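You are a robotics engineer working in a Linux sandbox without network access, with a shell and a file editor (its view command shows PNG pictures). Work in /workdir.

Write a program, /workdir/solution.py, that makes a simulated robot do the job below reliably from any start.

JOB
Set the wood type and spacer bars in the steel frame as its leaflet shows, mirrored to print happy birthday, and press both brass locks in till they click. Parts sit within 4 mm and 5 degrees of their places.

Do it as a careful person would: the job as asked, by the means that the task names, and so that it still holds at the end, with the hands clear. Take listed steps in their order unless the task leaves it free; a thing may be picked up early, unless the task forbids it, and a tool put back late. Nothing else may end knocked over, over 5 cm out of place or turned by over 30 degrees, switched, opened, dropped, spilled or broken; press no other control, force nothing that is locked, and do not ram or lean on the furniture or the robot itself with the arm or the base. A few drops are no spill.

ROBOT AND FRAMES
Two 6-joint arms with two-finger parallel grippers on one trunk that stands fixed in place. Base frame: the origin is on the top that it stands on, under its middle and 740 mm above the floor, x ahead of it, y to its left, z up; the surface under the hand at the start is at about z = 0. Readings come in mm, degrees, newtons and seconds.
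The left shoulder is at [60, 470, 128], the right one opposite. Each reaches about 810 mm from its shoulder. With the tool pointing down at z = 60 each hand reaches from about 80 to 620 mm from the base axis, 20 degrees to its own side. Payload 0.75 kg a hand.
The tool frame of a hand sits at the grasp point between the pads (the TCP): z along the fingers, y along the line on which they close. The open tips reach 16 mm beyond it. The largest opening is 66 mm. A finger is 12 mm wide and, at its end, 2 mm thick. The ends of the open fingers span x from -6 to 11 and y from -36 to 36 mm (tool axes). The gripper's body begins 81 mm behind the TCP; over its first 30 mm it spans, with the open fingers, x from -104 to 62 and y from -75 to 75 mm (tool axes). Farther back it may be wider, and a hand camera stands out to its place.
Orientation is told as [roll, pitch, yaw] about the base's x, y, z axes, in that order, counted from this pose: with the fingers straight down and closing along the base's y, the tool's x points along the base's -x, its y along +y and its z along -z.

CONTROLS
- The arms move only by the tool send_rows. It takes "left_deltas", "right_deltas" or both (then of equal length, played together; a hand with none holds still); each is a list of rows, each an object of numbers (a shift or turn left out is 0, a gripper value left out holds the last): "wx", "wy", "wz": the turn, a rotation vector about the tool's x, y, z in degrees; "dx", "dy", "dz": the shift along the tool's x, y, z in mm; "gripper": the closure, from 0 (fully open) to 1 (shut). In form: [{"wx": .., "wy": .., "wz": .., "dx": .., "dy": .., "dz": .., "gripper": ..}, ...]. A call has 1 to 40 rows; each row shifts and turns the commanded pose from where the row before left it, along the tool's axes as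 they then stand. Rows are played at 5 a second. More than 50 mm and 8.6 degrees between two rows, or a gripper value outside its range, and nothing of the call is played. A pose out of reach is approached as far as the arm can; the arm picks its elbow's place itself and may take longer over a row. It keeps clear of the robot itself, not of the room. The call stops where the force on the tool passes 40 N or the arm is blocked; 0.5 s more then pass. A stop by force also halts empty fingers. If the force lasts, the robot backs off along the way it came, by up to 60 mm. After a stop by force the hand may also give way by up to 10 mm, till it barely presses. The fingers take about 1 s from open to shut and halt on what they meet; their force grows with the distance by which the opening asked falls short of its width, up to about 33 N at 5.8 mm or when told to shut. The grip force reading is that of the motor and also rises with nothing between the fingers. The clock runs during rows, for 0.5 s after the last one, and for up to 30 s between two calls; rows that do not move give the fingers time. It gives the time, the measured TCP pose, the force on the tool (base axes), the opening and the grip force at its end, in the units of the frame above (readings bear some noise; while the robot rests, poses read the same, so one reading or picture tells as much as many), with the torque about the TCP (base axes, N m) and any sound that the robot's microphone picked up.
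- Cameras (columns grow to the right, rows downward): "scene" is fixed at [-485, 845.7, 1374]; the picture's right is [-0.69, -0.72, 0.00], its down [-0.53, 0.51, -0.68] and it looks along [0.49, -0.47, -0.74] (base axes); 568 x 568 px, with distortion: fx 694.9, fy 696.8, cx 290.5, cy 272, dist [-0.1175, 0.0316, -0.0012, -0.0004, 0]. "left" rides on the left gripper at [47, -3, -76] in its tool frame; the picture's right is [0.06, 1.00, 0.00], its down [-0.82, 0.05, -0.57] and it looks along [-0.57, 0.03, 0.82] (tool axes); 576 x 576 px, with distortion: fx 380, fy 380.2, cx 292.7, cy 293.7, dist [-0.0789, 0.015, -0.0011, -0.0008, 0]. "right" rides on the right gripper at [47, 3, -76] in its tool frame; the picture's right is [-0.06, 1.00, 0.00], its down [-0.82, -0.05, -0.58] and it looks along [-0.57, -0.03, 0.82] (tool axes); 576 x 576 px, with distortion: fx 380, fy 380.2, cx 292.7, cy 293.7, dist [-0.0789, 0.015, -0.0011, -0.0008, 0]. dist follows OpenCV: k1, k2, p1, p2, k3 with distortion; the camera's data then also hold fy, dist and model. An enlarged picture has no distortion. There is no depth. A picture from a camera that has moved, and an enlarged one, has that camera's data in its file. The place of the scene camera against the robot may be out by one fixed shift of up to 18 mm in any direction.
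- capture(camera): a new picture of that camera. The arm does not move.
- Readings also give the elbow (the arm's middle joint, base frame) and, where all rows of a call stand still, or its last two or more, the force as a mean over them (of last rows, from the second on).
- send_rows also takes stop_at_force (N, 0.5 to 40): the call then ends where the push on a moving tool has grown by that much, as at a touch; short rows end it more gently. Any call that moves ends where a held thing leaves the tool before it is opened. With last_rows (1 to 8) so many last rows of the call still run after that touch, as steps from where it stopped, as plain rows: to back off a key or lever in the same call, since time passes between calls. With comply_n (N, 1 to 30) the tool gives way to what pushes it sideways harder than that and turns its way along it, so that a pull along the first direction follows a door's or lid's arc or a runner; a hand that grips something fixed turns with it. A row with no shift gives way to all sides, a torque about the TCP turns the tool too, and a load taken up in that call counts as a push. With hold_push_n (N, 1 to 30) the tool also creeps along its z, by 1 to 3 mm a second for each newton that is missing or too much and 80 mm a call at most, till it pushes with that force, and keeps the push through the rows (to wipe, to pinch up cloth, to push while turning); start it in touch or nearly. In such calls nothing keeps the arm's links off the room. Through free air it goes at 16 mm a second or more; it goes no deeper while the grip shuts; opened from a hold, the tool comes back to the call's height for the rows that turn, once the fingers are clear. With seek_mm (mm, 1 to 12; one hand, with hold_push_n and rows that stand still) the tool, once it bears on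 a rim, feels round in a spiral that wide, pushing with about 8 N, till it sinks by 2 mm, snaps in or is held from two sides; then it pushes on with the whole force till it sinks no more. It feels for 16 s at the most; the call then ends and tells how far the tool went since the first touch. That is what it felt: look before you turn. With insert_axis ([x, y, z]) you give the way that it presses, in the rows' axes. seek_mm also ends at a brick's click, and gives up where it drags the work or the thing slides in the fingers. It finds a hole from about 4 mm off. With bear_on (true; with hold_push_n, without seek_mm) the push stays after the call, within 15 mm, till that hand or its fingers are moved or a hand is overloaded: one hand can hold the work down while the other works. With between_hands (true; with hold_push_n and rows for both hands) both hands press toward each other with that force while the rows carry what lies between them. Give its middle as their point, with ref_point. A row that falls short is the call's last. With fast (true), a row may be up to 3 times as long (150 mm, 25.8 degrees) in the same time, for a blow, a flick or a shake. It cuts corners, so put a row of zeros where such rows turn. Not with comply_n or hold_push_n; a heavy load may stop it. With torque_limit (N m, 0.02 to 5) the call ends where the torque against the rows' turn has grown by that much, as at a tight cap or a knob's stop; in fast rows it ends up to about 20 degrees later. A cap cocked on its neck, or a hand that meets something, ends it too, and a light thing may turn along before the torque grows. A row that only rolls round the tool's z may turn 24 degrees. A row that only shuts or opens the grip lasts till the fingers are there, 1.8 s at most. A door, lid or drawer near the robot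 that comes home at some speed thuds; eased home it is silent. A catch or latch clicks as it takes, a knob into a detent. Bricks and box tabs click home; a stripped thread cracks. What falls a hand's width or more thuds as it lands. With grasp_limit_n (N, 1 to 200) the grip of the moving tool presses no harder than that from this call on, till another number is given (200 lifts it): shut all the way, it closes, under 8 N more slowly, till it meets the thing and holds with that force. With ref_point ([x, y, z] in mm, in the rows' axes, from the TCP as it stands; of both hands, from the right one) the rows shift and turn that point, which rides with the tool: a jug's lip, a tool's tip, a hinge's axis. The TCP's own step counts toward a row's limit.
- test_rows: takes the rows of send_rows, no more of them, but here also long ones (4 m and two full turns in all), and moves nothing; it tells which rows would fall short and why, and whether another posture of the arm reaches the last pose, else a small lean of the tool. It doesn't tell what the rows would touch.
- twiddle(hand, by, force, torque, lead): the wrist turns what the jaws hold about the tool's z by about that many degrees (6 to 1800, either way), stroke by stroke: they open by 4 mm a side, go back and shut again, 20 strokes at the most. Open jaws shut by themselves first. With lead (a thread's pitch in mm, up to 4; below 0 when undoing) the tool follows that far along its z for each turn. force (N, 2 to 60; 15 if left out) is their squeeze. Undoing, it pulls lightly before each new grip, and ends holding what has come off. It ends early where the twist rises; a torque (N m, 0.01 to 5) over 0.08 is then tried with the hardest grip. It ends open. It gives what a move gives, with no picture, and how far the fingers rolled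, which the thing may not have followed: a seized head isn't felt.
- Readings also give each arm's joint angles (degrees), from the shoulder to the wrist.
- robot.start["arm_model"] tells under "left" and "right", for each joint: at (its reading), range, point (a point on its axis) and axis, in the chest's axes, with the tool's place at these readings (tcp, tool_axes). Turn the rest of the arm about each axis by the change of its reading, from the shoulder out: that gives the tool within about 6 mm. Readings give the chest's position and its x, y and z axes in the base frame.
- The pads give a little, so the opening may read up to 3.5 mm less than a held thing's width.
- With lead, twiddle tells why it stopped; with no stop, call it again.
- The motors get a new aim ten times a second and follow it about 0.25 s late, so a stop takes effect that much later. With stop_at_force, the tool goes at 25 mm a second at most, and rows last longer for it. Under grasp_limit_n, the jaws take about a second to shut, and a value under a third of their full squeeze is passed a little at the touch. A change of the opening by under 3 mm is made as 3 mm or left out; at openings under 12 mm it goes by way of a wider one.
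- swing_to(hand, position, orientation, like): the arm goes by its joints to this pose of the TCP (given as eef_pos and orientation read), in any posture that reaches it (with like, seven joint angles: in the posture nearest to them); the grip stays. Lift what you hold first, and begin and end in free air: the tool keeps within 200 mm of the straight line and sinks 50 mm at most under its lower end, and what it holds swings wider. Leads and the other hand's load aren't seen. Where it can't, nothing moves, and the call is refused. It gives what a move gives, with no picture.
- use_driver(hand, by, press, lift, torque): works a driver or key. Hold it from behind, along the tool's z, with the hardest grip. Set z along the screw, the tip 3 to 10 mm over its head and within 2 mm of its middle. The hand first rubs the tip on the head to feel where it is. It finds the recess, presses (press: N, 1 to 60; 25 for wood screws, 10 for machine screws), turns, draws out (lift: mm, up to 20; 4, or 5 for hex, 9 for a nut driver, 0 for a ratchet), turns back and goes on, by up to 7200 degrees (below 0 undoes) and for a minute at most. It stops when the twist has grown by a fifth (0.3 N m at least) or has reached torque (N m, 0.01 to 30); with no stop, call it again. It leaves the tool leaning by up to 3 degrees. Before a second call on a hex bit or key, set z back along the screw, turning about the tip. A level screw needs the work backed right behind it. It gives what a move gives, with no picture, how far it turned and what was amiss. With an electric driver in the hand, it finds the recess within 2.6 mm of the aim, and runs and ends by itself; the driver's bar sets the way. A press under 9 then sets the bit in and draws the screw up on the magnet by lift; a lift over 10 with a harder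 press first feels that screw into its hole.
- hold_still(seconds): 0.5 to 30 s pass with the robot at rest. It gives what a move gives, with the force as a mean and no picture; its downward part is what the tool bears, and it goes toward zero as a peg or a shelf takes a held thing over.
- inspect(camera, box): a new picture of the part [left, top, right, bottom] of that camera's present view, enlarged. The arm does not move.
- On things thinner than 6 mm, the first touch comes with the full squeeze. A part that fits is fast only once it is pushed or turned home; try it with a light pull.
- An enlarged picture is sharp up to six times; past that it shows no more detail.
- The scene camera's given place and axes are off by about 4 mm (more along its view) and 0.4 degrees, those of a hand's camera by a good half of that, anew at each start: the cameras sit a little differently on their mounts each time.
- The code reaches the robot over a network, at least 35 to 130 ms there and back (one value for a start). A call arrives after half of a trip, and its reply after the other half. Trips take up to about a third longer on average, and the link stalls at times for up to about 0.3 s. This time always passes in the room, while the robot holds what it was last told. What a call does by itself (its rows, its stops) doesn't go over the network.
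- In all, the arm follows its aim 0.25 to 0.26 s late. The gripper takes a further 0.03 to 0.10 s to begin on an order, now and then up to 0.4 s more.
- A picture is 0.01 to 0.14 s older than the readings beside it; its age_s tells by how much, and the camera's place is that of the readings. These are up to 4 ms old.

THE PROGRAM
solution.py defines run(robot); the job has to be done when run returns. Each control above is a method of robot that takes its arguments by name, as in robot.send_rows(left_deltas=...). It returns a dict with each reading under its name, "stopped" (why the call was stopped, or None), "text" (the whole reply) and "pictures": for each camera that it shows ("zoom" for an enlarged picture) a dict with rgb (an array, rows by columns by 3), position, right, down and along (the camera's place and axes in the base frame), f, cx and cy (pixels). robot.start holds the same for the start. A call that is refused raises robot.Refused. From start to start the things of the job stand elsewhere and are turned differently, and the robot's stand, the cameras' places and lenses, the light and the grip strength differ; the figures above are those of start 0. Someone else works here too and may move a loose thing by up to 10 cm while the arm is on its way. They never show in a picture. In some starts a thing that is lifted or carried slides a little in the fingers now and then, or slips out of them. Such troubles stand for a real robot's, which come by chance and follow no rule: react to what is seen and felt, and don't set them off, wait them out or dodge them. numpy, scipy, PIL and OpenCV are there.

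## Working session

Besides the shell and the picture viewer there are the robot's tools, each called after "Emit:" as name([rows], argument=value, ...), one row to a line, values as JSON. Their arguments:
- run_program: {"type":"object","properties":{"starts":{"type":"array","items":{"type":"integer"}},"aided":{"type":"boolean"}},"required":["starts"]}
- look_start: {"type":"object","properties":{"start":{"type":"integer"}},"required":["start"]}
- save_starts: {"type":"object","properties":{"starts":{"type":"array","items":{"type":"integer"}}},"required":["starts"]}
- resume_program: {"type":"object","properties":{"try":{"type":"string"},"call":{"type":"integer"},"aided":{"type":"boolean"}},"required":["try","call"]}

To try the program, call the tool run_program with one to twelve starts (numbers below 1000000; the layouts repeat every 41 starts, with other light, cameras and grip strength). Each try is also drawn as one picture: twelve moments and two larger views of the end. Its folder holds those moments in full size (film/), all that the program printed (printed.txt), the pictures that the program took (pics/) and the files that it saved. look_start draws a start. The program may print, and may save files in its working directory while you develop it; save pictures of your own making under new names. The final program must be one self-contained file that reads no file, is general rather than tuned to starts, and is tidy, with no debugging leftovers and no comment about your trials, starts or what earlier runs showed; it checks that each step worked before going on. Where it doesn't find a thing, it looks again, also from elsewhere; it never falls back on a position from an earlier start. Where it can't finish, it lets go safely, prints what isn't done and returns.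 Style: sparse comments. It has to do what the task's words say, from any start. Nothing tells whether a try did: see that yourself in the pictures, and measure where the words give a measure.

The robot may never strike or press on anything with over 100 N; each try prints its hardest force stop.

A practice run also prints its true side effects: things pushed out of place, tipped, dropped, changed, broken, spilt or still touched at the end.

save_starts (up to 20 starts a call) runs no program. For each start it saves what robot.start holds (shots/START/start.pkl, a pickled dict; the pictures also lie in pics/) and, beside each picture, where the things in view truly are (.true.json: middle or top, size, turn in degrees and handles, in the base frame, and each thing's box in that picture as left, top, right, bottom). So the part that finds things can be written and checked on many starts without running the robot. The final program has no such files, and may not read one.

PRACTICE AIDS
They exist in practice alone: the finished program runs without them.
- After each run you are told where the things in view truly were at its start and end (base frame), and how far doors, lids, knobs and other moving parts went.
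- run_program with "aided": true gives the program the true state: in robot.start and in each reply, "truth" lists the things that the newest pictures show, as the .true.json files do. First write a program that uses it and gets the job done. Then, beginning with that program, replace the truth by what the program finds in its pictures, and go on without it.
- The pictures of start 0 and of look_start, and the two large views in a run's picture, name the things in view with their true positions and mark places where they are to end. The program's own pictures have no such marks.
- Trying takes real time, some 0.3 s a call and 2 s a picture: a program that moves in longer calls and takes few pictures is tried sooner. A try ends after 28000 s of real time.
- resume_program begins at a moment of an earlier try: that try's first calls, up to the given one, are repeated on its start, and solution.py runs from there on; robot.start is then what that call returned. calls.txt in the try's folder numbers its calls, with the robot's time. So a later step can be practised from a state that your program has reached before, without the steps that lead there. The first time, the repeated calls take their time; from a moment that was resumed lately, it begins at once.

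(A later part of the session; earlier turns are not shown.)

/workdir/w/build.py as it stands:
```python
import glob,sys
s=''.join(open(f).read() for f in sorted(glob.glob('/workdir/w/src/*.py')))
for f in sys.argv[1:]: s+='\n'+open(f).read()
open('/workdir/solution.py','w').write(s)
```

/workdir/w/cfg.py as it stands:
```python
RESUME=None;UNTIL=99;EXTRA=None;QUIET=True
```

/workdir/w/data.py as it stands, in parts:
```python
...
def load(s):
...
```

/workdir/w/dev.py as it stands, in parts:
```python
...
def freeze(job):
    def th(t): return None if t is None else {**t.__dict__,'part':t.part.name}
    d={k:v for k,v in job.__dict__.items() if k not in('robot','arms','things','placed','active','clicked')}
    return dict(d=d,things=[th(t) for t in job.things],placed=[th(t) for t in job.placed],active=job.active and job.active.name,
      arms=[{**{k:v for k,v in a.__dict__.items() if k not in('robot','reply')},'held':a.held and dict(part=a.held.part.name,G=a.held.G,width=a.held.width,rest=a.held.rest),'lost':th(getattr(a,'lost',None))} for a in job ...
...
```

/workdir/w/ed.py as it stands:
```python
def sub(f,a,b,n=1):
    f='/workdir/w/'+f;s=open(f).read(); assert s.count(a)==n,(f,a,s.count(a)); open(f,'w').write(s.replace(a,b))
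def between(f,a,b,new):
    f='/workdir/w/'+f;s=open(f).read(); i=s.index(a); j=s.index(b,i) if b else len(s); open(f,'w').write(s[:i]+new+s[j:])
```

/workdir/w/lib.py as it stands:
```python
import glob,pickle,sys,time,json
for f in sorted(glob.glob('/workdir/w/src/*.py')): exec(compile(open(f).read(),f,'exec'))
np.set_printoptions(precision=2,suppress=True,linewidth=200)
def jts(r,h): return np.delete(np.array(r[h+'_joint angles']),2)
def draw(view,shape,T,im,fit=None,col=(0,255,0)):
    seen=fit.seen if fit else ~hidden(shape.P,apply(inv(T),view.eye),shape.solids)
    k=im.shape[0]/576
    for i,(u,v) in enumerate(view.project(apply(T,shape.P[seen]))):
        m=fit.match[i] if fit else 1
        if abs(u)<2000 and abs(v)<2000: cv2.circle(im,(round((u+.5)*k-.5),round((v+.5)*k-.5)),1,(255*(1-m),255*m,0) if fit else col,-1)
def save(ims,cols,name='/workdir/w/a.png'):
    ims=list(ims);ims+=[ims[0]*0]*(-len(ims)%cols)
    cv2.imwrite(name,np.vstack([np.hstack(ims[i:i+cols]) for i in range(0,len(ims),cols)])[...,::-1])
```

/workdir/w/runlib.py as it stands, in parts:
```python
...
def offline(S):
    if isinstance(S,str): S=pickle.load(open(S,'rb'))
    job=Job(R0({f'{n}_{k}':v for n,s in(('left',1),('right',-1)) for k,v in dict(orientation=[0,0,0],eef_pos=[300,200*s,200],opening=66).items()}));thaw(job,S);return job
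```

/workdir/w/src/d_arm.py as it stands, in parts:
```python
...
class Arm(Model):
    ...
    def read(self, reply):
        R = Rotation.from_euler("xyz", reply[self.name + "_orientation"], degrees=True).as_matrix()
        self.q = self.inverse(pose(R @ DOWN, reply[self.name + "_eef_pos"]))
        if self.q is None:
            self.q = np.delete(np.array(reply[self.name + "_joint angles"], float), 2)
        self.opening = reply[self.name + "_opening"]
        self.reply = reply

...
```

Emit:
run_program(starts=[1,2,3,5,11,13,16,22,25,30,37,38])

```text
start 1: the program ran to its end; ended at 90 s after 53 calls; force stops 0; side effects: none; picture: runs/022_start1/film.png
truly, at the start (base frame, mm): steel type frame middle [325.0, 0.0, 17.0], turned -90.0 degrees; flower block middle [495.0, 111.0, 21.0], turned -96.0 degrees; letter h block middle [226.0, -286.0, 21.0], turned 58.0 degrees; letter a block middle [255.0, 411.0, 17.0], turned -177.0 degrees; letter p block middle [444.0, -205.0, 21.0], turned 153.0 degrees; letter p block middle [233.0, 332.0, 21.0], turned 84.0 degrees; letter y block middle [166.0, -175.0, 10.0], turned 174.0 degrees; flower block middle [469.0, 200.0, 21.0], turned 30.0 degrees; letter b block middle [285.0, -256.0, 21.0], turned -129.0 degrees; letter i block middle [502.0, -135.0, 21.0], turned 64.0 degrees; letter r block middle [488.0, -55.0, 21.0], turned 51.0 degrees; letter t block middle [117.0, 185.0, 12.0], turned -66.0 degrees; letter h block middle [439.0, -124.0, 21.0], turned -89.0 degrees; letter d block middle [198.0, 393.0, 21.0], turned 34.0 degrees; letter a block middle [302.0, -313.0, 21.0], turned 102.0 degrees; letter y block middle [344.0, 288.0, 21.0], turned 15.0 degrees
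truly, at the end (base frame, mm): steel type frame middle [325.0, 0.0, 17.0], turned -90.0 degrees; flower block middle [495.0, 111.0, 21.0], turned -96.0 degrees; letter h block middle [226.0, -286.0, 21.0], turned 58.0 degrees; letter a block middle [255.0, 411.0, 17.0], turned -177.0 degrees; letter p block middle [444.0, -205.0, 21.0], turned 153.0 degrees; letter p block middle [233.0, 332.0, 21.0], turned 84.0 degrees; letter y block middle [166.0, -175.0, 10.0], turned 174.0 degrees; flower block middle [469.0, 200.0, 21.0], turned 30.0 degrees; letter b block middle [285.0, -256.0, 21.0], turned -129.0 degrees; letter r block middle [488.0, -55.0, 21.0], turned 51.0 degrees; letter t block middle [117.0, 185.0, 12.0], turned -66.0 degrees; letter h block middle [439.0, -124.0, 21.0], turned -89.0 degrees; letter d block middle [198.0, 393.0, 21.0], turned 34.0 degrees; letter a block middle [302.0, -313.0, 21.0], turned 102.0 degrees; letter y block middle [344.0, 288.0, 21.0], turned 15.0 degrees; spacer bar middle [397.0, 240.0, 17.0], turned -90.0 degrees
AttributeError: Can't get local object 'run.<locals>.advance'

start 2: the program ran to its end; ended at 92 s after 53 calls; force stops 0; side effects: none; picture: runs/022_start2/film.png
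truly, at the start (base frame, mm): steel type frame middle [325.0, 50.0, 17.0], turned -90.0 degrees; flower block middle [476.0, 151.0, 21.0], turned 120.0 degrees; letter h block middle [159.0, -131.0, 11.0], turned -161.0 degrees; letter a block middle [74.0, 222.0, 12.0], turned 3.0 degrees; letter p block middle [339.0, -178.0, 21.0], turned -101.0 degrees; letter p block middle [234.0, 432.0, 21.0], turned -66.0 degrees; letter y block middle [230.0, -95.0, 21.0], turned -5.0 degrees; flower block middle [500.0, 237.0, 21.0], turned -168.0 degrees; letter b block middle [237.0, -328.0, 21.0], turned -143.0 degrees; letter i block middle [425.0, 430.0, 21.0], turned -175.0 degrees; letter r block middle [408.0, -329.0, 21.0], turned 130.0 degrees; letter t block middle [193.0, 371.0, 21.0], turned 132.0 degrees; letter h block middle [339.0, -259.0, 21.0], turned -81.0 degrees; letter d block middle [243.0, 314.0, 21.0], turned 148.0 degrees; letter a block middle [306.0, -338.0, 21.0], turned 110.0 degrees; letter y block middle [342.0, 204.0, 21.0], turned 50.0 degrees
truly, at the end (base frame, mm): steel type frame middle [325.0, 50.0, 17.0], turned -90.0 degrees; flower block middle [476.0, 151.0, 21.0], turned 120.0 degrees; letter h block middle [159.0, -131.0, 11.0], turned -161.0 degrees; letter a block middle [74.0, 222.0, 12.0], turned 3.0 degrees; letter p block middle [339.0, -178.0, 21.0], turned -101.0 degrees; letter p block middle [234.0, 432.0, 21.0], turned -66.0 degrees; letter y block middle [230.0, -95.0, 21.0], turned -5.0 degrees; flower block middle [500.0, 237.0, 21.0], turned -168.0 degrees; letter b block middle [237.0, -328.0, 21.0], turned -143.0 degrees; letter i block middle [425.0, 430.0, 21.0], turned -175.0 degrees; letter r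 block middle [408.0, -329.0, 21.0], turned 130.0 degrees; letter t block middle [193.0, 371.0, 21.0], turned 132.0 degrees; letter h block middle [339.0, -259.0, 21.0], turned -81.0 degrees; letter d block middle [243.0, 314.0, 21.0], turned 148.0 degrees; letter a block middle [306.0, -338.0, 21.0], turned 110.0 degrees; letter y block middle [342.0, 204.0, 21.0], turned 50.0 degrees
AttributeError: Can't get local object 'run.<locals>.advance'

start 3: the program ran to its end; ended at 94 s after 53 calls; force stops 0; side effects: none; picture: runs/022_start3/film.png
truly, at the start (base frame, mm): steel type frame middle [325.0, 50.0, 17.0], turned -90.0 degrees; flower block middle [498.0, -8.0, 21.0], turned 167.0 degrees; letter h block middle [287.0, -338.0, 21.0], turned 7.0 degrees; letter a block middle [93.0, 312.0, 12.0], turned -119.0 degrees; letter p block middle [424.0, -147.0, 21.0], turned 178.0 degrees; letter p block middle [200.0, -30.0, 21.0], turned 87.0 degrees; letter y block middle [247.0, -221.0, 21.0], turned -91.0 degrees; flower block middle [368.0, 427.0, 21.0], turned 3.0 degrees; letter b block middle [165.0, -179.0, 11.0], turned -33.0 degrees; letter i block middle [500.0, -72.0, 21.0], turned 20.0 degrees; letter r block middle [528.0, -225.0, 21.0], turned 13.0 degrees; letter t block middle [183.0, 363.0, 18.0], turned -53.0 degrees; letter h block middle [492.0, 78.0, 21.0], turned 27.0 degrees; letter d block middle [281.0, 385.0, 21.0], turned 85.0 degrees; letter a block middle [257.0, -178.0, 21.0], turned -49.0 degrees; letter y block middle [315.0, 264.0, 21.0], turned 121.0 degrees
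truly, at the end (base frame, mm): steel type frame middle [325.0, 50.0, 17.0], turned -90.0 degrees; letter h block middle [287.0, -338.0, 21.0], turned 7.0 degrees; letter a block middle [93.0, 312.0, 12.0], turned -119.0 degrees; letter p block middle [424.0, -147.0, 21.0], turned 178.0 degrees; letter p block middle [200.0, -30.0, 21.0], turned 87.0 degrees; letter y block middle [247.0, -221.0, 21.0], turned -91.0 degrees; flower block middle [368.0, 427.0, 21.0], turned 3.0 degrees; letter b block middle [165.0, -179.0, 11.0], turned -33.0 degrees; letter i block middle [500.0, -72.0, 21.0], turned 20.0 degrees; letter r block middle [528.0, -225.0, 21.0], turned 13.0 degrees; letter t block middle [183.0, 363.0, 18.0], turned -53.0 degrees; letter d block middle [281.0, 385.0, 21.0], turned 85.0 degrees; letter a block middle [257.0, -178.0, 21.0], turned -49.0 degrees; letter y block middle [315.0, 264.0, 21.0], turned 121.0 degrees; spacer bar middle [397.0, 290.0, 17.0], turned -90.0 degrees; spacer bar middle [439.0, 237.0, 17.0], turned -88.0 degrees
AttributeError: Can't get local object 'run.<locals>.advance'

start 5: the program ran to its end; ended at 90 s after 53 calls; force stops 0; side effects: none; picture: runs/022_start5/film.png
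truly, at the start (base frame, mm): steel type frame middle [325.0, -50.0, 17.0], turned -90.0 degrees; flower block middle [521.0, 204.0, 21.0], turned -146.0 degrees; letter h block middle [294.0, -448.0, 21.0], turned -100.0 degrees; letter a block middle [199.0, 259.0, 21.0], turned -91.0 degrees; letter p block middle [488.0, -377.0, 21.0], turned -1.0 degrees; letter p block middle [293.0, 311.0, 21.0], turned 39.0 degrees; letter y block middle [161.0, -261.0, 12.0], turned -132.0 degrees; flower block middle [392.0, 375.0, 14.0], turned 80.0 degrees; letter b block middle [250.0, -226.0, 21.0], turned -166.0 degrees; letter i block middle [490.0, -88.0, 21.0], turned -125.0 degrees; letter r block middle [329.0, -395.0, 21.0], turned 170.0 degrees; letter t block middle [229.0, 337.0, 21.0], turned -147.0 degrees; letter h block middle [463.0, -284.0, 21.0], turned 106.0 degrees; letter d block middle [153.0, 159.0, 12.0], turned -20.0 degrees; letter a block middle [85.0, -57.0, 12.0], turned -106.0 degrees; letter y block middle [437.0, 308.0, 21.0], turned -82.0 degrees
truly, at the end (base frame, mm): steel type frame middle [325.0, -50.0, 17.0], turned -90.0 degrees; flower block middle [521.0, 204.0, 21.0], turned -146.0 degrees; letter h block middle [294.0, -448.0, 21.0], turned -100.0 degrees; letter a block middle [199.0, 259.0, 21.0], turned -91.0 degrees; letter p block middle [488.0, -377.0, 21.0], turned -1.0 degrees; letter p block middle [293.0, 311.0, 21.0], turned 39.0 degrees; letter y block middle [161.0, -261.0, 12.0], turned -132.0 degrees; flower block middle [392.0, 375.0, 14.0], turned 80.0 degrees; letter b block middle [250.0, -226.0, 21.0], turned -166.0 degrees; letter i block middle [490.0, -88.0, 21.0], turned -125.0 degrees; letter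 r block middle [329.0, -395.0, 21.0], turned 170.0 degrees; letter t block middle [229.0, 337.0, 21.0], turned -147.0 degrees; letter h block middle [463.0, -284.0, 21.0], turned 106.0 degrees; letter d block middle [153.0, 159.0, 12.0], turned -20.0 degrees; letter a block middle [85.0, -57.0, 12.0], turned -106.0 degrees; letter y block middle [437.0, 308.0, 21.0], turned -82.0 degrees
AttributeError: Can't get local object 'run.<locals>.advance'

start 11: the program ran to its end; ended at 91 s after 53 calls; force stops 0; side effects: none; picture: runs/022_start11/film.png
truly, at the start (base frame, mm): steel type frame middle [275.0, 0.0, 17.0], turned -90.0 degrees; flower block middle [321.0, 352.0, 21.0], turned 85.0 degrees; letter h block middle [19.0, -101.0, 12.0], turned 170.0 degrees; letter a block middle [188.0, 241.0, 21.0], turned 83.0 degrees; letter p block middle [422.0, -66.0, 21.0], turned -70.0 degrees; letter p block middle [218.0, 291.0, 21.0], turned -142.0 degrees; letter y block middle [186.0, -382.0, 21.0], turned 1.0 degrees; flower block middle [276.0, 411.0, 17.0], turned -178.0 degrees; letter b block middle [161.0, -243.0, 21.0], turned 73.0 degrees; letter i block middle [461.0, 221.0, 21.0], turned -9.0 degrees; letter r block middle [447.0, -174.0, 21.0], turned -23.0 degrees; letter t block middle [233.0, 375.0, 21.0], turned -160.0 degrees; letter h block middle [273.0, -226.0, 21.0], turned -179.0 degrees; letter d block middle [130.0, 194.0, 17.0], turned -80.0 degrees; letter a block middle [197.0, -329.0, 21.0], turned -86.0 degrees; letter y block middle [271.0, 342.0, 21.0], turned -2.0 degrees
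truly, at the end (base frame, mm): steel type frame middle [275.0, 0.0, 17.0], turned -90.0 degrees; flower block middle [321.0, 352.0, 21.0], turned 85.0 degrees; letter h block middle [19.0, -101.0, 12.0], turned 170.0 degrees; letter a block middle [188.0, 241.0, 21.0], turned 83.0 degrees; letter p block middle [422.0, -66.0, 21.0], turned -70.0 degrees; letter p block middle [218.0, 291.0, 21.0], turned -142.0 degrees; letter y block middle [186.0, -382.0, 21.0], turned 1.0 degrees; flower block middle [276.0, 411.0, 17.0], turned -178.0 degrees; letter b block middle [161.0, -243.0, 21.0], turned 73.0 degrees; letter i block middle [461.0, 221.0, 21.0], turned -9.0 degrees; letter r block middle [447.0, -174.0, 21.0], turned -23.0 degrees; letter t block middle [233.0, 375.0, 21.0], turned -160.0 degrees; letter h block middle [273.0, -226.0, 21.0], turned -179.0 degrees; letter d block middle [130.0, 194.0, 17.0], turned -80.0 degrees; letter a block middle [197.0, -329.0, 21.0], turned -86.0 degrees; letter y block middle [271.0, 342.0, 21.0], turned -2.0 degrees
AttributeError: Can't get local object 'run.<locals>.advance'

start 13: the program ran to its end; ended at 92 s after 53 calls; force stops 0; side effects: none; picture: runs/022_start13/film.png
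truly, at the start (base frame, mm): steel type frame middle [325.0, -50.0, 17.0], turned -90.0 degrees; flower block middle [322.0, 163.0, 21.0], turned -94.0 degrees; letter h block middle [235.0, -185.0, 21.0], turned 156.0 degrees; letter a block middle [227.0, 254.0, 21.0], turned 123.0 degrees; letter p block middle [384.0, -267.0, 21.0], turned 7.0 degrees; letter p block middle [311.0, 114.0, 21.0], turned 78.0 degrees; letter y block middle [271.0, -383.0, 21.0], turned 137.0 degrees; flower block middle [322.0, 279.0, 21.0], turned -93.0 degrees; letter b block middle [276.0, -318.0, 21.0], turned -167.0 degrees; letter i block middle [503.0, 261.0, 21.0], turned -170.0 degrees; letter r block middle [336.0, -417.0, 21.0], turned -2.0 degrees; letter t block middle [186.0, 359.0, 17.0], turned -144.0 degrees; letter h block middle [469.0, -146.0, 21.0], turned -124.0 degrees; letter a block middle [199.0, -458.0, 18.0], turned -24.0 degrees; letter y block middle [365.0, 100.0, 21.0], turned 158.0 degrees; spacer bar middle [394.0, 274.0, 17.0], turned -97.0 degrees
truly, at the end (base frame, mm): steel type frame middle [325.0, -50.0, 17.0], turned -90.0 degrees; flower block middle [322.0, 163.0, 21.0], turned -94.0 degrees; letter h block middle [235.0, -185.0, 21.0], turned 156.0 degrees; letter a block middle [227.0, 254.0, 21.0], turned 123.0 degrees; letter p block middle [384.0, -267.0, 21.0], turned 7.0 degrees; letter p block middle [311.0, 114.0, 21.0], turned 78.0 degrees; letter y block middle [271.0, -383.0, 21.0], turned 137.0 degrees; flower block middle [322.0, 279.0, 21.0], turned -93.0 degrees; letter b block middle [276.0, -318.0, 21.0], turned -167.0 degrees; letter i block middle [503.0, 261.0, 21.0], turned -170.0 degrees; letter r block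 middle [336.0, -417.0, 21.0], turned -2.0 degrees; letter t block middle [186.0, 359.0, 17.0], turned -144.0 degrees; letter h block middle [469.0, -146.0, 21.0], turned -124.0 degrees; letter d block middle [258.0, 358.0, 18.0], turned 179.0 degrees; letter a block middle [199.0, -458.0, 18.0], turned -24.0 degrees; letter y block middle [365.0, 100.0, 21.0], turned 158.0 degrees
AttributeError: Can't get local object 'run.<locals>.advance'

start 16: the program ran to its end; ended at 89 s after 53 calls; force stops 0; side effects: none; picture: runs/022_start16/film.png
truly, at the start (base frame, mm): steel type frame middle [325.0, -50.0, 17.0], turned -90.0 degrees; flower block middle [510.0, 223.0, 21.0], turned -29.0 degrees; letter h block middle [101.0, -271.0, 12.0], turned 118.0 degrees; letter a block middle [309.0, 325.0, 21.0], turned -92.0 degrees; letter p block middle [352.0, -419.0, 21.0], turned 146.0 degrees; letter p block middle [149.0, 256.0, 12.0], turned 36.0 degrees; letter y block middle [201.0, -277.0, 21.0], turned -2.0 degrees; flower block middle [502.0, 149.0, 21.0], turned -144.0 degrees; letter b block middle [40.0, -98.0, 12.0], turned 126.0 degrees; letter i block middle [503.0, -29.0, 21.0], turned -133.0 degrees; letter r block middle [494.0, -366.0, 21.0], turned 158.0 degrees; letter t block middle [261.0, 301.0, 21.0], turned 176.0 degrees; letter h block middle [487.0, -106.0, 21.0], turned 31.0 degrees; letter d block middle [110.0, 162.0, 12.0], turned 13.0 degrees; letter a block middle [281.0, -419.0, 21.0], turned -25.0 degrees; letter y block middle [329.0, 196.0, 21.0], turned 25.0 degrees
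truly, at the end (base frame, mm): steel type frame middle [325.0, -50.0, 17.0], turned -90.0 degrees; flower block middle [510.0, 223.0, 21.0], turned -29.0 degrees; letter h block middle [101.0, -271.0, 12.0], turned 118.0 degrees; letter a block middle [309.0, 325.0, 21.0], turned -92.0 degrees; letter p block middle [352.0, -419.0, 21.0], turned 146.0 degrees; letter p block middle [149.0, 256.0, 12.0], turned 36.0 degrees; letter y block middle [201.0, -277.0, 21.0], turned -2.0 degrees; flower block middle [502.0, 149.0, 21.0], turned -144.0 degrees; letter b block middle [40.0, -98.0, 12.0], turned 126.0 degrees; letter i block middle [503.0, -29.0, 21.0], turned -133.0 degrees; letter r block middle [494.0, -366.0, 21.0], turned 158.0 degrees; letter t block middle [261.0, 301.0, 21.0], turned 176.0 degrees; letter h block middle [487.0, -106.0, 21.0], turned 31.0 degrees; letter d block middle [110.0, 162.0, 12.0], turned 13.0 degrees; letter a block middle [281.0, -419.0, 21.0], turned -25.0 degrees; letter y block middle [329.0, 196.0, 21.0], turned 25.0 degrees
AttributeError: Can't get local object 'run.<locals>.advance'

start 22: the program ran to its end; ended at 91 s after 53 calls; force stops 0; side effects: none; picture: runs/022_start22/film.png
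truly, at the start (base frame, mm): steel type frame middle [325.0, 50.0, 17.0], turned -90.0 degrees; flower block middle [541.0, 337.0, 18.0], turned 113.0 degrees; letter h block middle [301.0, -265.0, 21.0], turned -6.0 degrees; letter a block middle [138.0, 353.0, 12.0], turned -64.0 degrees; letter p block middle [377.0, -195.0, 21.0], turned 154.0 degrees; letter p block middle [302.0, -100.0, 21.0], turned 161.0 degrees; letter y block middle [213.0, -76.0, 21.0], turned 142.0 degrees; flower block middle [495.0, 208.0, 21.0], turned 172.0 degrees; letter b block middle [249.0, -363.0, 17.0], turned 177.0 degrees; letter i block middle [378.0, 308.0, 21.0], turned 170.0 degrees; letter r block middle [540.0, -259.0, 18.0], turned -95.0 degrees; letter t block middle [202.0, 444.0, 21.0], turned 111.0 degrees; letter h block middle [348.0, -286.0, 21.0], turned -101.0 degrees; letter a block middle [154.0, -49.0, 12.0], turned 100.0 degrees; letter y block middle [492.0, 144.0, 21.0], turned -65.0 degrees; spacer bar middle [436.0, 308.0, 17.0], turned 94.0 degrees
truly, at the end (base frame, mm): steel type frame middle [325.0, 50.0, 17.0], turned -90.0 degrees; flower block middle [541.0, 337.0, 18.0], turned 113.0 degrees; letter h block middle [301.0, -265.0, 21.0], turned -6.0 degrees; letter a block middle [138.0, 353.0, 12.0], turned -64.0 degrees; letter p block middle [377.0, -195.0, 21.0], turned 154.0 degrees; letter p block middle [302.0, -100.0, 21.0], turned 161.0 degrees; letter y block middle [213.0, -76.0, 21.0], turned 142.0 degrees; flower block middle [495.0, 208.0, 21.0], turned 172.0 degrees; letter b block middle [249.0, -363.0, 17.0], turned 177.0 degrees; letter i block middle [378.0, 308.0, 21.0], turned 170.0 degrees; letter r block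 middle [540.0, -259.0, 18.0], turned -95.0 degrees; letter t block middle [202.0, 444.0, 21.0], turned 111.0 degrees; letter h block middle [348.0, -286.0, 21.0], turned -101.0 degrees; letter a block middle [154.0, -49.0, 12.0], turned 100.0 degrees; letter y block middle [492.0, 144.0, 21.0], turned -65.0 degrees; spacer bar middle [436.0, 308.0, 17.0], turned 94.0 degrees
AttributeError: Can't get local object 'run.<locals>.advance'

start 25: the program ran to its end; ended at 90 s after 53 calls; force stops 0; side effects: none; picture: runs/022_start25/film.png
truly, at the start (base frame, mm): steel type frame middle [325.0, 0.0, 17.0], turned -90.0 degrees; flower block middle [413.0, 187.0, 21.0], turned 6.0 degrees; letter h block middle [259.0, -141.0, 21.0], turned 83.0 degrees; letter a block middle [170.0, 204.0, 12.0], turned -157.0 degrees; letter p block middle [505.0, -357.0, 21.0], turned 146.0 degrees; letter p block middle [220.0, 317.0, 21.0], turned -162.0 degrees; letter y block middle [298.0, -216.0, 21.0], turned 141.0 degrees; flower block middle [336.0, 361.0, 21.0], turned -157.0 degrees; letter b block middle [185.0, -186.0, 19.0], turned 131.0 degrees; letter i block middle [499.0, 12.0, 21.0], turned 114.0 degrees; letter r block middle [478.0, -53.0, 21.0], turned -1.0 degrees; letter t block middle [278.0, 191.0, 21.0], turned 10.0 degrees; letter h block middle [468.0, -294.0, 21.0], turned 57.0 degrees; letter d block middle [231.0, 380.0, 21.0], turned -20.0 degrees; letter a block middle [210.0, -394.0, 21.0], turned 53.0 degrees; letter y block middle [515.0, 291.0, 21.0], turned 141.0 degrees
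truly, at the end (base frame, mm): steel type frame middle [325.0, 0.0, 17.0], turned -90.0 degrees; flower block middle [413.0, 187.0, 21.0], turned 6.0 degrees; letter h block middle [259.0, -141.0, 21.0], turned 83.0 degrees; letter a block middle [170.0, 204.0, 12.0], turned -157.0 degrees; letter p block middle [505.0, -357.0, 21.0], turned 146.0 degrees; letter p block middle [220.0, 317.0, 21.0], turned -162.0 degrees; letter y block middle [298.0, -216.0, 21.0], turned 141.0 degrees; flower block middle [336.0, 361.0, 21.0], turned -157.0 degrees; letter b block middle [185.0, -186.0, 19.0], turned 131.0 degrees; letter r block middle [478.0, -53.0, 21.0], turned -1.0 degrees; letter t block middle [278.0, 191.0, 21.0], turned 10.0 degrees; letter h block middle [468.0, -294.0, 21.0], turned 57.0 degrees; letter d block middle [231.0, 380.0, 21.0], turned -20.0 degrees; letter a block middle [210.0, -394.0, 21.0], turned 53.0 degrees; letter y block middle [515.0, 291.0, 21.0], turned 141.0 degrees; spacer bar middle [403.0, 323.0, 17.0], turned 77.0 degrees
AttributeError: Can't get local object 'run.<locals>.advance'

start 30: the program ran to its end; ended at 91 s after 53 calls; force stops 0; side effects: none; picture: runs/022_start30/film.png
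truly, at the start (base frame, mm): steel type frame middle [325.0, 0.0, 17.0], turned -90.0 degrees; flower block middle [329.0, 268.0, 21.0], turned -119.0 degrees; letter h block middle [272.0, -272.0, 21.0], turned -175.0 degrees; letter a block middle [281.0, 200.0, 21.0], turned -51.0 degrees; letter p block middle [499.0, -11.0, 21.0], turned -97.0 degrees; letter p block middle [178.0, 337.0, 16.0], turned 90.0 degrees; letter y block middle [165.0, -200.0, 10.0], turned -27.0 degrees; flower block middle [345.0, 159.0, 21.0], turned 85.0 degrees; letter b block middle [172.0, -158.0, 11.0], turned 180.0 degrees; letter i block middle [403.0, 352.0, 21.0], turned 6.0 degrees; letter r block middle [502.0, -173.0, 21.0], turned -77.0 degrees; letter t block middle [280.0, 409.0, 18.0], turned -22.0 degrees; letter h block middle [430.0, -371.0, 21.0], turned 155.0 degrees; letter d block middle [96.0, 249.0, 12.0], turned -127.0 degrees; letter a block middle [261.0, -383.0, 21.0], turned -53.0 degrees; letter y block middle [468.0, 51.0, 21.0], turned -2.0 degrees
truly, at the end (base frame, mm): steel type frame middle [325.0, 0.0, 17.0], turned -90.0 degrees; flower block middle [329.0, 268.0, 21.0], turned -119.0 degrees; letter h block middle [272.0, -272.0, 21.0], turned -175.0 degrees; letter a block middle [281.0, 200.0, 21.0], turned -51.0 degrees; letter p block middle [499.0, -11.0, 21.0], turned -97.0 degrees; letter p block middle [178.0, 337.0, 16.0], turned 90.0 degrees; letter y block middle [165.0, -200.0, 10.0], turned -27.0 degrees; flower block middle [345.0, 159.0, 21.0], turned 85.0 degrees; letter b block middle [172.0, -158.0, 11.0], turned 180.0 degrees; letter i block middle [403.0, 352.0, 21.0], turned 6.0 degrees; letter r block middle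 [502.0, -173.0, 21.0], turned -77.0 degrees; letter t block middle [280.0, 409.0, 18.0], turned -22.0 degrees; letter h block middle [430.0, -371.0, 21.0], turned 155.0 degrees; letter d block middle [96.0, 249.0, 12.0], turned -127.0 degrees; letter a block middle [261.0, -383.0, 21.0], turned -53.0 degrees; letter y block middle [468.0, 51.0, 21.0], turned -2.0 degrees
AttributeError: Can't get local object 'run.<locals>.advance'

start 37: the program ran to its end; ended at 92 s after 53 calls; force stops 0; side effects: none; picture: runs/022_start37/film.png
truly, at the start (base frame, mm): steel type frame middle [275.0, 0.0, 17.0], turned -90.0 degrees; flower block middle [286.0, 226.0, 21.0], turned -89.0 degrees; letter h block middle [250.0, -316.0, 21.0], turned 53.0 degrees; letter a block middle [248.0, 318.0, 21.0], turned -45.0 degrees; letter p block middle [286.0, -261.0, 21.0], turned -88.0 degrees; letter p block middle [44.0, 224.0, 12.0], turned 62.0 degrees; letter y block middle [132.0, -158.0, 17.0], turned -94.0 degrees; flower block middle [372.0, 373.0, 21.0], turned -92.0 degrees; letter b block middle [42.0, -198.0, 12.0], turned 71.0 degrees; letter i block middle [296.0, 399.0, 21.0], turned -44.0 degrees; letter r block middle [454.0, -204.0, 21.0], turned 99.0 degrees; letter t block middle [90.0, 273.0, 12.0], turned -67.0 degrees; letter h block middle [391.0, -244.0, 21.0], turned -31.0 degrees; letter d block middle [132.0, 186.0, 17.0], turned 90.0 degrees; letter a block middle [225.0, -368.0, 21.0], turned -48.0 degrees; letter y block middle [330.0, 126.0, 21.0], turned 80.0 degrees
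truly, at the end (base frame, mm): steel type frame middle [275.0, 0.0, 17.0], turned -90.0 degrees; flower block middle [286.0, 226.0, 21.0], turned -89.0 degrees; letter h block middle [250.0, -316.0, 21.0], turned 53.0 degrees; letter a block middle [248.0, 318.0, 21.0], turned -45.0 degrees; letter p block middle [286.0, -261.0, 21.0], turned -88.0 degrees; letter p block middle [44.0, 224.0, 12.0], turned 62.0 degrees; letter y block middle [132.0, -158.0, 17.0], turned -94.0 degrees; flower block middle [372.0, 373.0, 21.0], turned -92.0 degrees; letter b block middle [42.0, -198.0, 12.0], turned 71.0 degrees; letter i block middle [296.0, 399.0, 21.0], turned -44.0 degrees; letter r block middle [454.0, -204.0, 21.0], turned 99.0 degrees; letter t block middle [90.0, 273.0, 12.0], turned -67.0 degrees; letter h block middle [391.0, -244.0, 21.0], turned -31.0 degrees; letter d block middle [132.0, 186.0, 17.0], turned 90.0 degrees; letter a block middle [225.0, -368.0, 21.0], turned -48.0 degrees; letter y block middle [330.0, 126.0, 21.0], turned 80.0 degrees
AttributeError: Can't get local object 'run.<locals>.advance'

start 38: the program ran to its end; ended at 95 s after 53 calls; force stops 0; side effects: none; picture: runs/022_start38/film.png
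truly, at the start (base frame, mm): steel type frame middle [325.0, -50.0, 17.0], turned -90.0 degrees; flower block middle [466.0, 243.0, 21.0], turned -163.0 degrees; letter h block middle [283.0, -368.0, 21.0], turned 120.0 degrees; letter a block middle [66.0, 282.0, 12.0], turned 102.0 degrees; letter p block middle [511.0, -321.0, 21.0], turned -115.0 degrees; letter p block middle [272.0, 239.0, 21.0], turned 83.0 degrees; letter y block middle [125.0, -253.0, 12.0], turned -149.0 degrees; flower block middle [340.0, 348.0, 21.0], turned -50.0 degrees; letter b block middle [221.0, -394.0, 21.0], turned 120.0 degrees; letter i block middle [505.0, 157.0, 21.0], turned -154.0 degrees; letter r block middle [496.0, -257.0, 21.0], turned -130.0 degrees; letter t block middle [241.0, 291.0, 21.0], turned -136.0 degrees; letter h block middle [481.0, -401.0, 21.0], turned -61.0 degrees; letter d block middle [274.0, 372.0, 11.0], turned -78.0 degrees; letter a block middle [62.0, -108.0, 12.0], turned 134.0 degrees; letter y block middle [545.0, 225.0, 17.0], turned 57.0 degrees
truly, at the end (base frame, mm): steel type frame middle [325.0, -50.0, 17.0], turned -90.0 degrees; flower block middle [466.0, 243.0, 21.0], turned -163.0 degrees; letter h block middle [283.0, -368.0, 21.0], turned 120.0 degrees; letter a block middle [66.0, 282.0, 12.0], turned 102.0 degrees; letter p block middle [511.0, -321.0, 21.0], turned -115.0 degrees; letter p block middle [272.0, 239.0, 21.0], turned 83.0 degrees; letter y block middle [125.0, -253.0, 12.0], turned -149.0 degrees; flower block middle [340.0, 348.0, 21.0], turned -50.0 degrees; letter b block middle [221.0, -394.0, 21.0], turned 120.0 degrees; letter i block middle [505.0, 157.0, 21.0], turned -154.0 degrees; letter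 r block middle [496.0, -257.0, 21.0], turned -130.0 degrees; letter t block middle [241.0, 291.0, 21.0], turned -136.0 degrees; letter h block middle [481.0, -401.0, 21.0], turned -61.0 degrees; letter d block middle [274.0, 372.0, 11.0], turned -78.0 degrees; letter a block middle [62.0, -108.0, 12.0], turned 134.0 degrees; letter y block middle [545.0, 225.0, 17.0], turned 57.0 degrees
AttributeError: Can't get local object 'run.<locals>.advance'
```

```bash
cd /workdir/w; python3 - <<'E'
from ed import *
sub('dev.py',"'active','clicked')}","'active','clicked','advance')}")
E
cat > t_surv.py <<'E'
import re,sys,glob,json,numpy as np
def truth(s):
    T={}
    for f in glob.glob(f'/workdir/shots/{s%41}/pics/*.true.json'):
        for t in json.load(open(f))['things']: T[t['name'],tuple(t['centre'])]=t
    return list(T.values())
for d in sorted(glob.glob(f'/workdir/runs/{sys.argv[1]}_start*')):
    s=int(d.split('start')[1]);L=[l for l in open(d+'/log.txt') if l.startswith('slab')]
    if not L: print(s,'no survey');continue
    F=[(n,np.array(eval(p)),int(a),int(b)) for n,p,a,b in re.findall(r"'(\w+)@(\[.*?\]) (-?\d+)/(-?\d+)'",L[0])];out=[]
    for t in truth(s):
        if 'block' not in t['name']: continue
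        name='flower' if 'flower' in t['name'] else t['name'][7].upper();c=np.array(t['centre'])
        near=[f for f in F if np.linalg.norm(f[1][:2]-c[:2])<14];F=[f for f in F if not any(f is g for g in near)]
        if not near: out.append(f'MISS {name}{c}');continue
        f=near[0]
        if t['tilt']>45: 
            if not f[0].endswith('_') or f[2]<70: out.append(f'lying {name}->{f[0]} {f[2]}')
        elif f[0]!=name or f[2]<110: out.append(f'BAD {name}{c}->{f[0]} {f[2]}/{f[3]}')
    print(s,L[0][5:L[0].index(']')+1],out,'|',' '.join(f'{f[0]}:{f[2]}' for f in sorted(F,key=lambda f:-f[2])),L[0][-8:-1])
E
python3 t_surv.py 022
```

```text
1 [ 196.7  536.7 -401.7  402.3] [] | bar:524 bar:521 bar:389 lock_:239 lock_:215 lock_:54 lock_:50  cpu 67
11 [ 154.   494.  -401.3  400.7] [] | bar:595 bar:586 bar:461 lock_:232 lock_:231  cpu 77
13 [ 191.5  531.5 -446.3  353.7] [] | bar:618 bar:488 bar:299 lock_:290 lock_:221 D:106 lock:60 lock:52 lock:45  cpu 84
16 [ 195.2  535.2 -446.5  353.5] [] | bar:542 bar:538 bar:481 lock_:230 lock_:170 flower:41 lock:40  cpu 66
2 [ 195.7  533.7 -353.4  448.6] ['lying H->H_ 69'] | bar:557 bar:522 bar:455 lock_:222 lock_:197 lock_:54  cpu 66
22 [ 197.5  537.5 -347.1  452.9] ['BAD B[ 249. -363.   17.]->P 66/4'] | bar:561 bar:524 bar:414 D:244 lock_:121 lock_:107 lock_:44  cpu 59
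25 [ 198.   536.  -402.5  401.5] [] | bar:575 bar:556 bar:435 lock_:229 lock_:218 H:55 flower_:41  cpu 67
3 [ 185.9  523.9 -357.7  444.3] ['MISS H[ 287. -338.   21.]'] | bar:638 bar:571 bar:487 lock_:305 bar:242 lock_:231 H:156 lock:56  cpu 67
30 [ 189.4  529.4 -401.8  400.2] [] | bar:501 bar:466 bar:384 lock_:261 lock_:214 B:48 lock:43 flower_:42  cpu 70
37 [ 139.7  477.7 -397.6  402.4] [] | bar:580 bar:559 bar:529 lock_:240 lock_:200 H:56 H:50 H:45  cpu 77
38 [ 192.8  530.8 -446.7  353.3] [] | bar:501 bar:498 bar:483 bar:252 lock_:235 lock_:224 lock:62  cpu 69
5 [ 191.5  531.5 -445.5  354.5] [] | bar:627 bar:577 bar:550 lock_:207 lock_:166 lock:56 lock:55  cpu 68
```

```bash
cd /workdir/w; cat ../runs/022_start3/log.txt | head -3; python3 build.py dev.py cfg.py; python3 - <<'E'
exec(open('/workdir/w/runlib.py').read())
job=offline('/workdir/runs/017_start0/state18.pkl');job.advance=lambda:0
print(len(pickle.dumps(freeze(job))))
E
```

```text
frame [317.9  44.3   9.    0.    0.   -0.7]
slab [ 185.9  523.9 -357.7  444.3] ['flower@[490, -16, 20] 253/101', 'H@[486, 68, 20] 243/97', 'lock_@[405, -295, 14] 305/62', 'R@[518, -233, 18] 223/89', 'P@[414, -154, 19] 207/83', 'I@[491, -80, 19] 187/75', 'A@[92, 311, 9] 181/72', 'flower@[368, 418, 20] 177/71', 'bar@[360, -265, 17] 638/255', 'D@[279, 378, 18] 174/64', 'lock_@[430, -344, 9] 231/0', 'A@[245, -184, 18] 160/64', 'P@[194, -34, 18] 160/64', 'bar@[434, 228, 17] 571/228', 'H@[274, -345, 19] 156/63', 'T@[183, 358, 15] 155/62', 'bar@[391, 283, 16] 487/195', 'Y@[310, 257, 19] 131/47', 'Y@[235, -227, 18] 126/50', 'I_@[160, -184, 6] 90/7', 'bar@[302, 452, 8] 242/97', 'lock@[156, 448, 16] 56/0'] cpu 67
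Traceback (most recent call last):
16369
```

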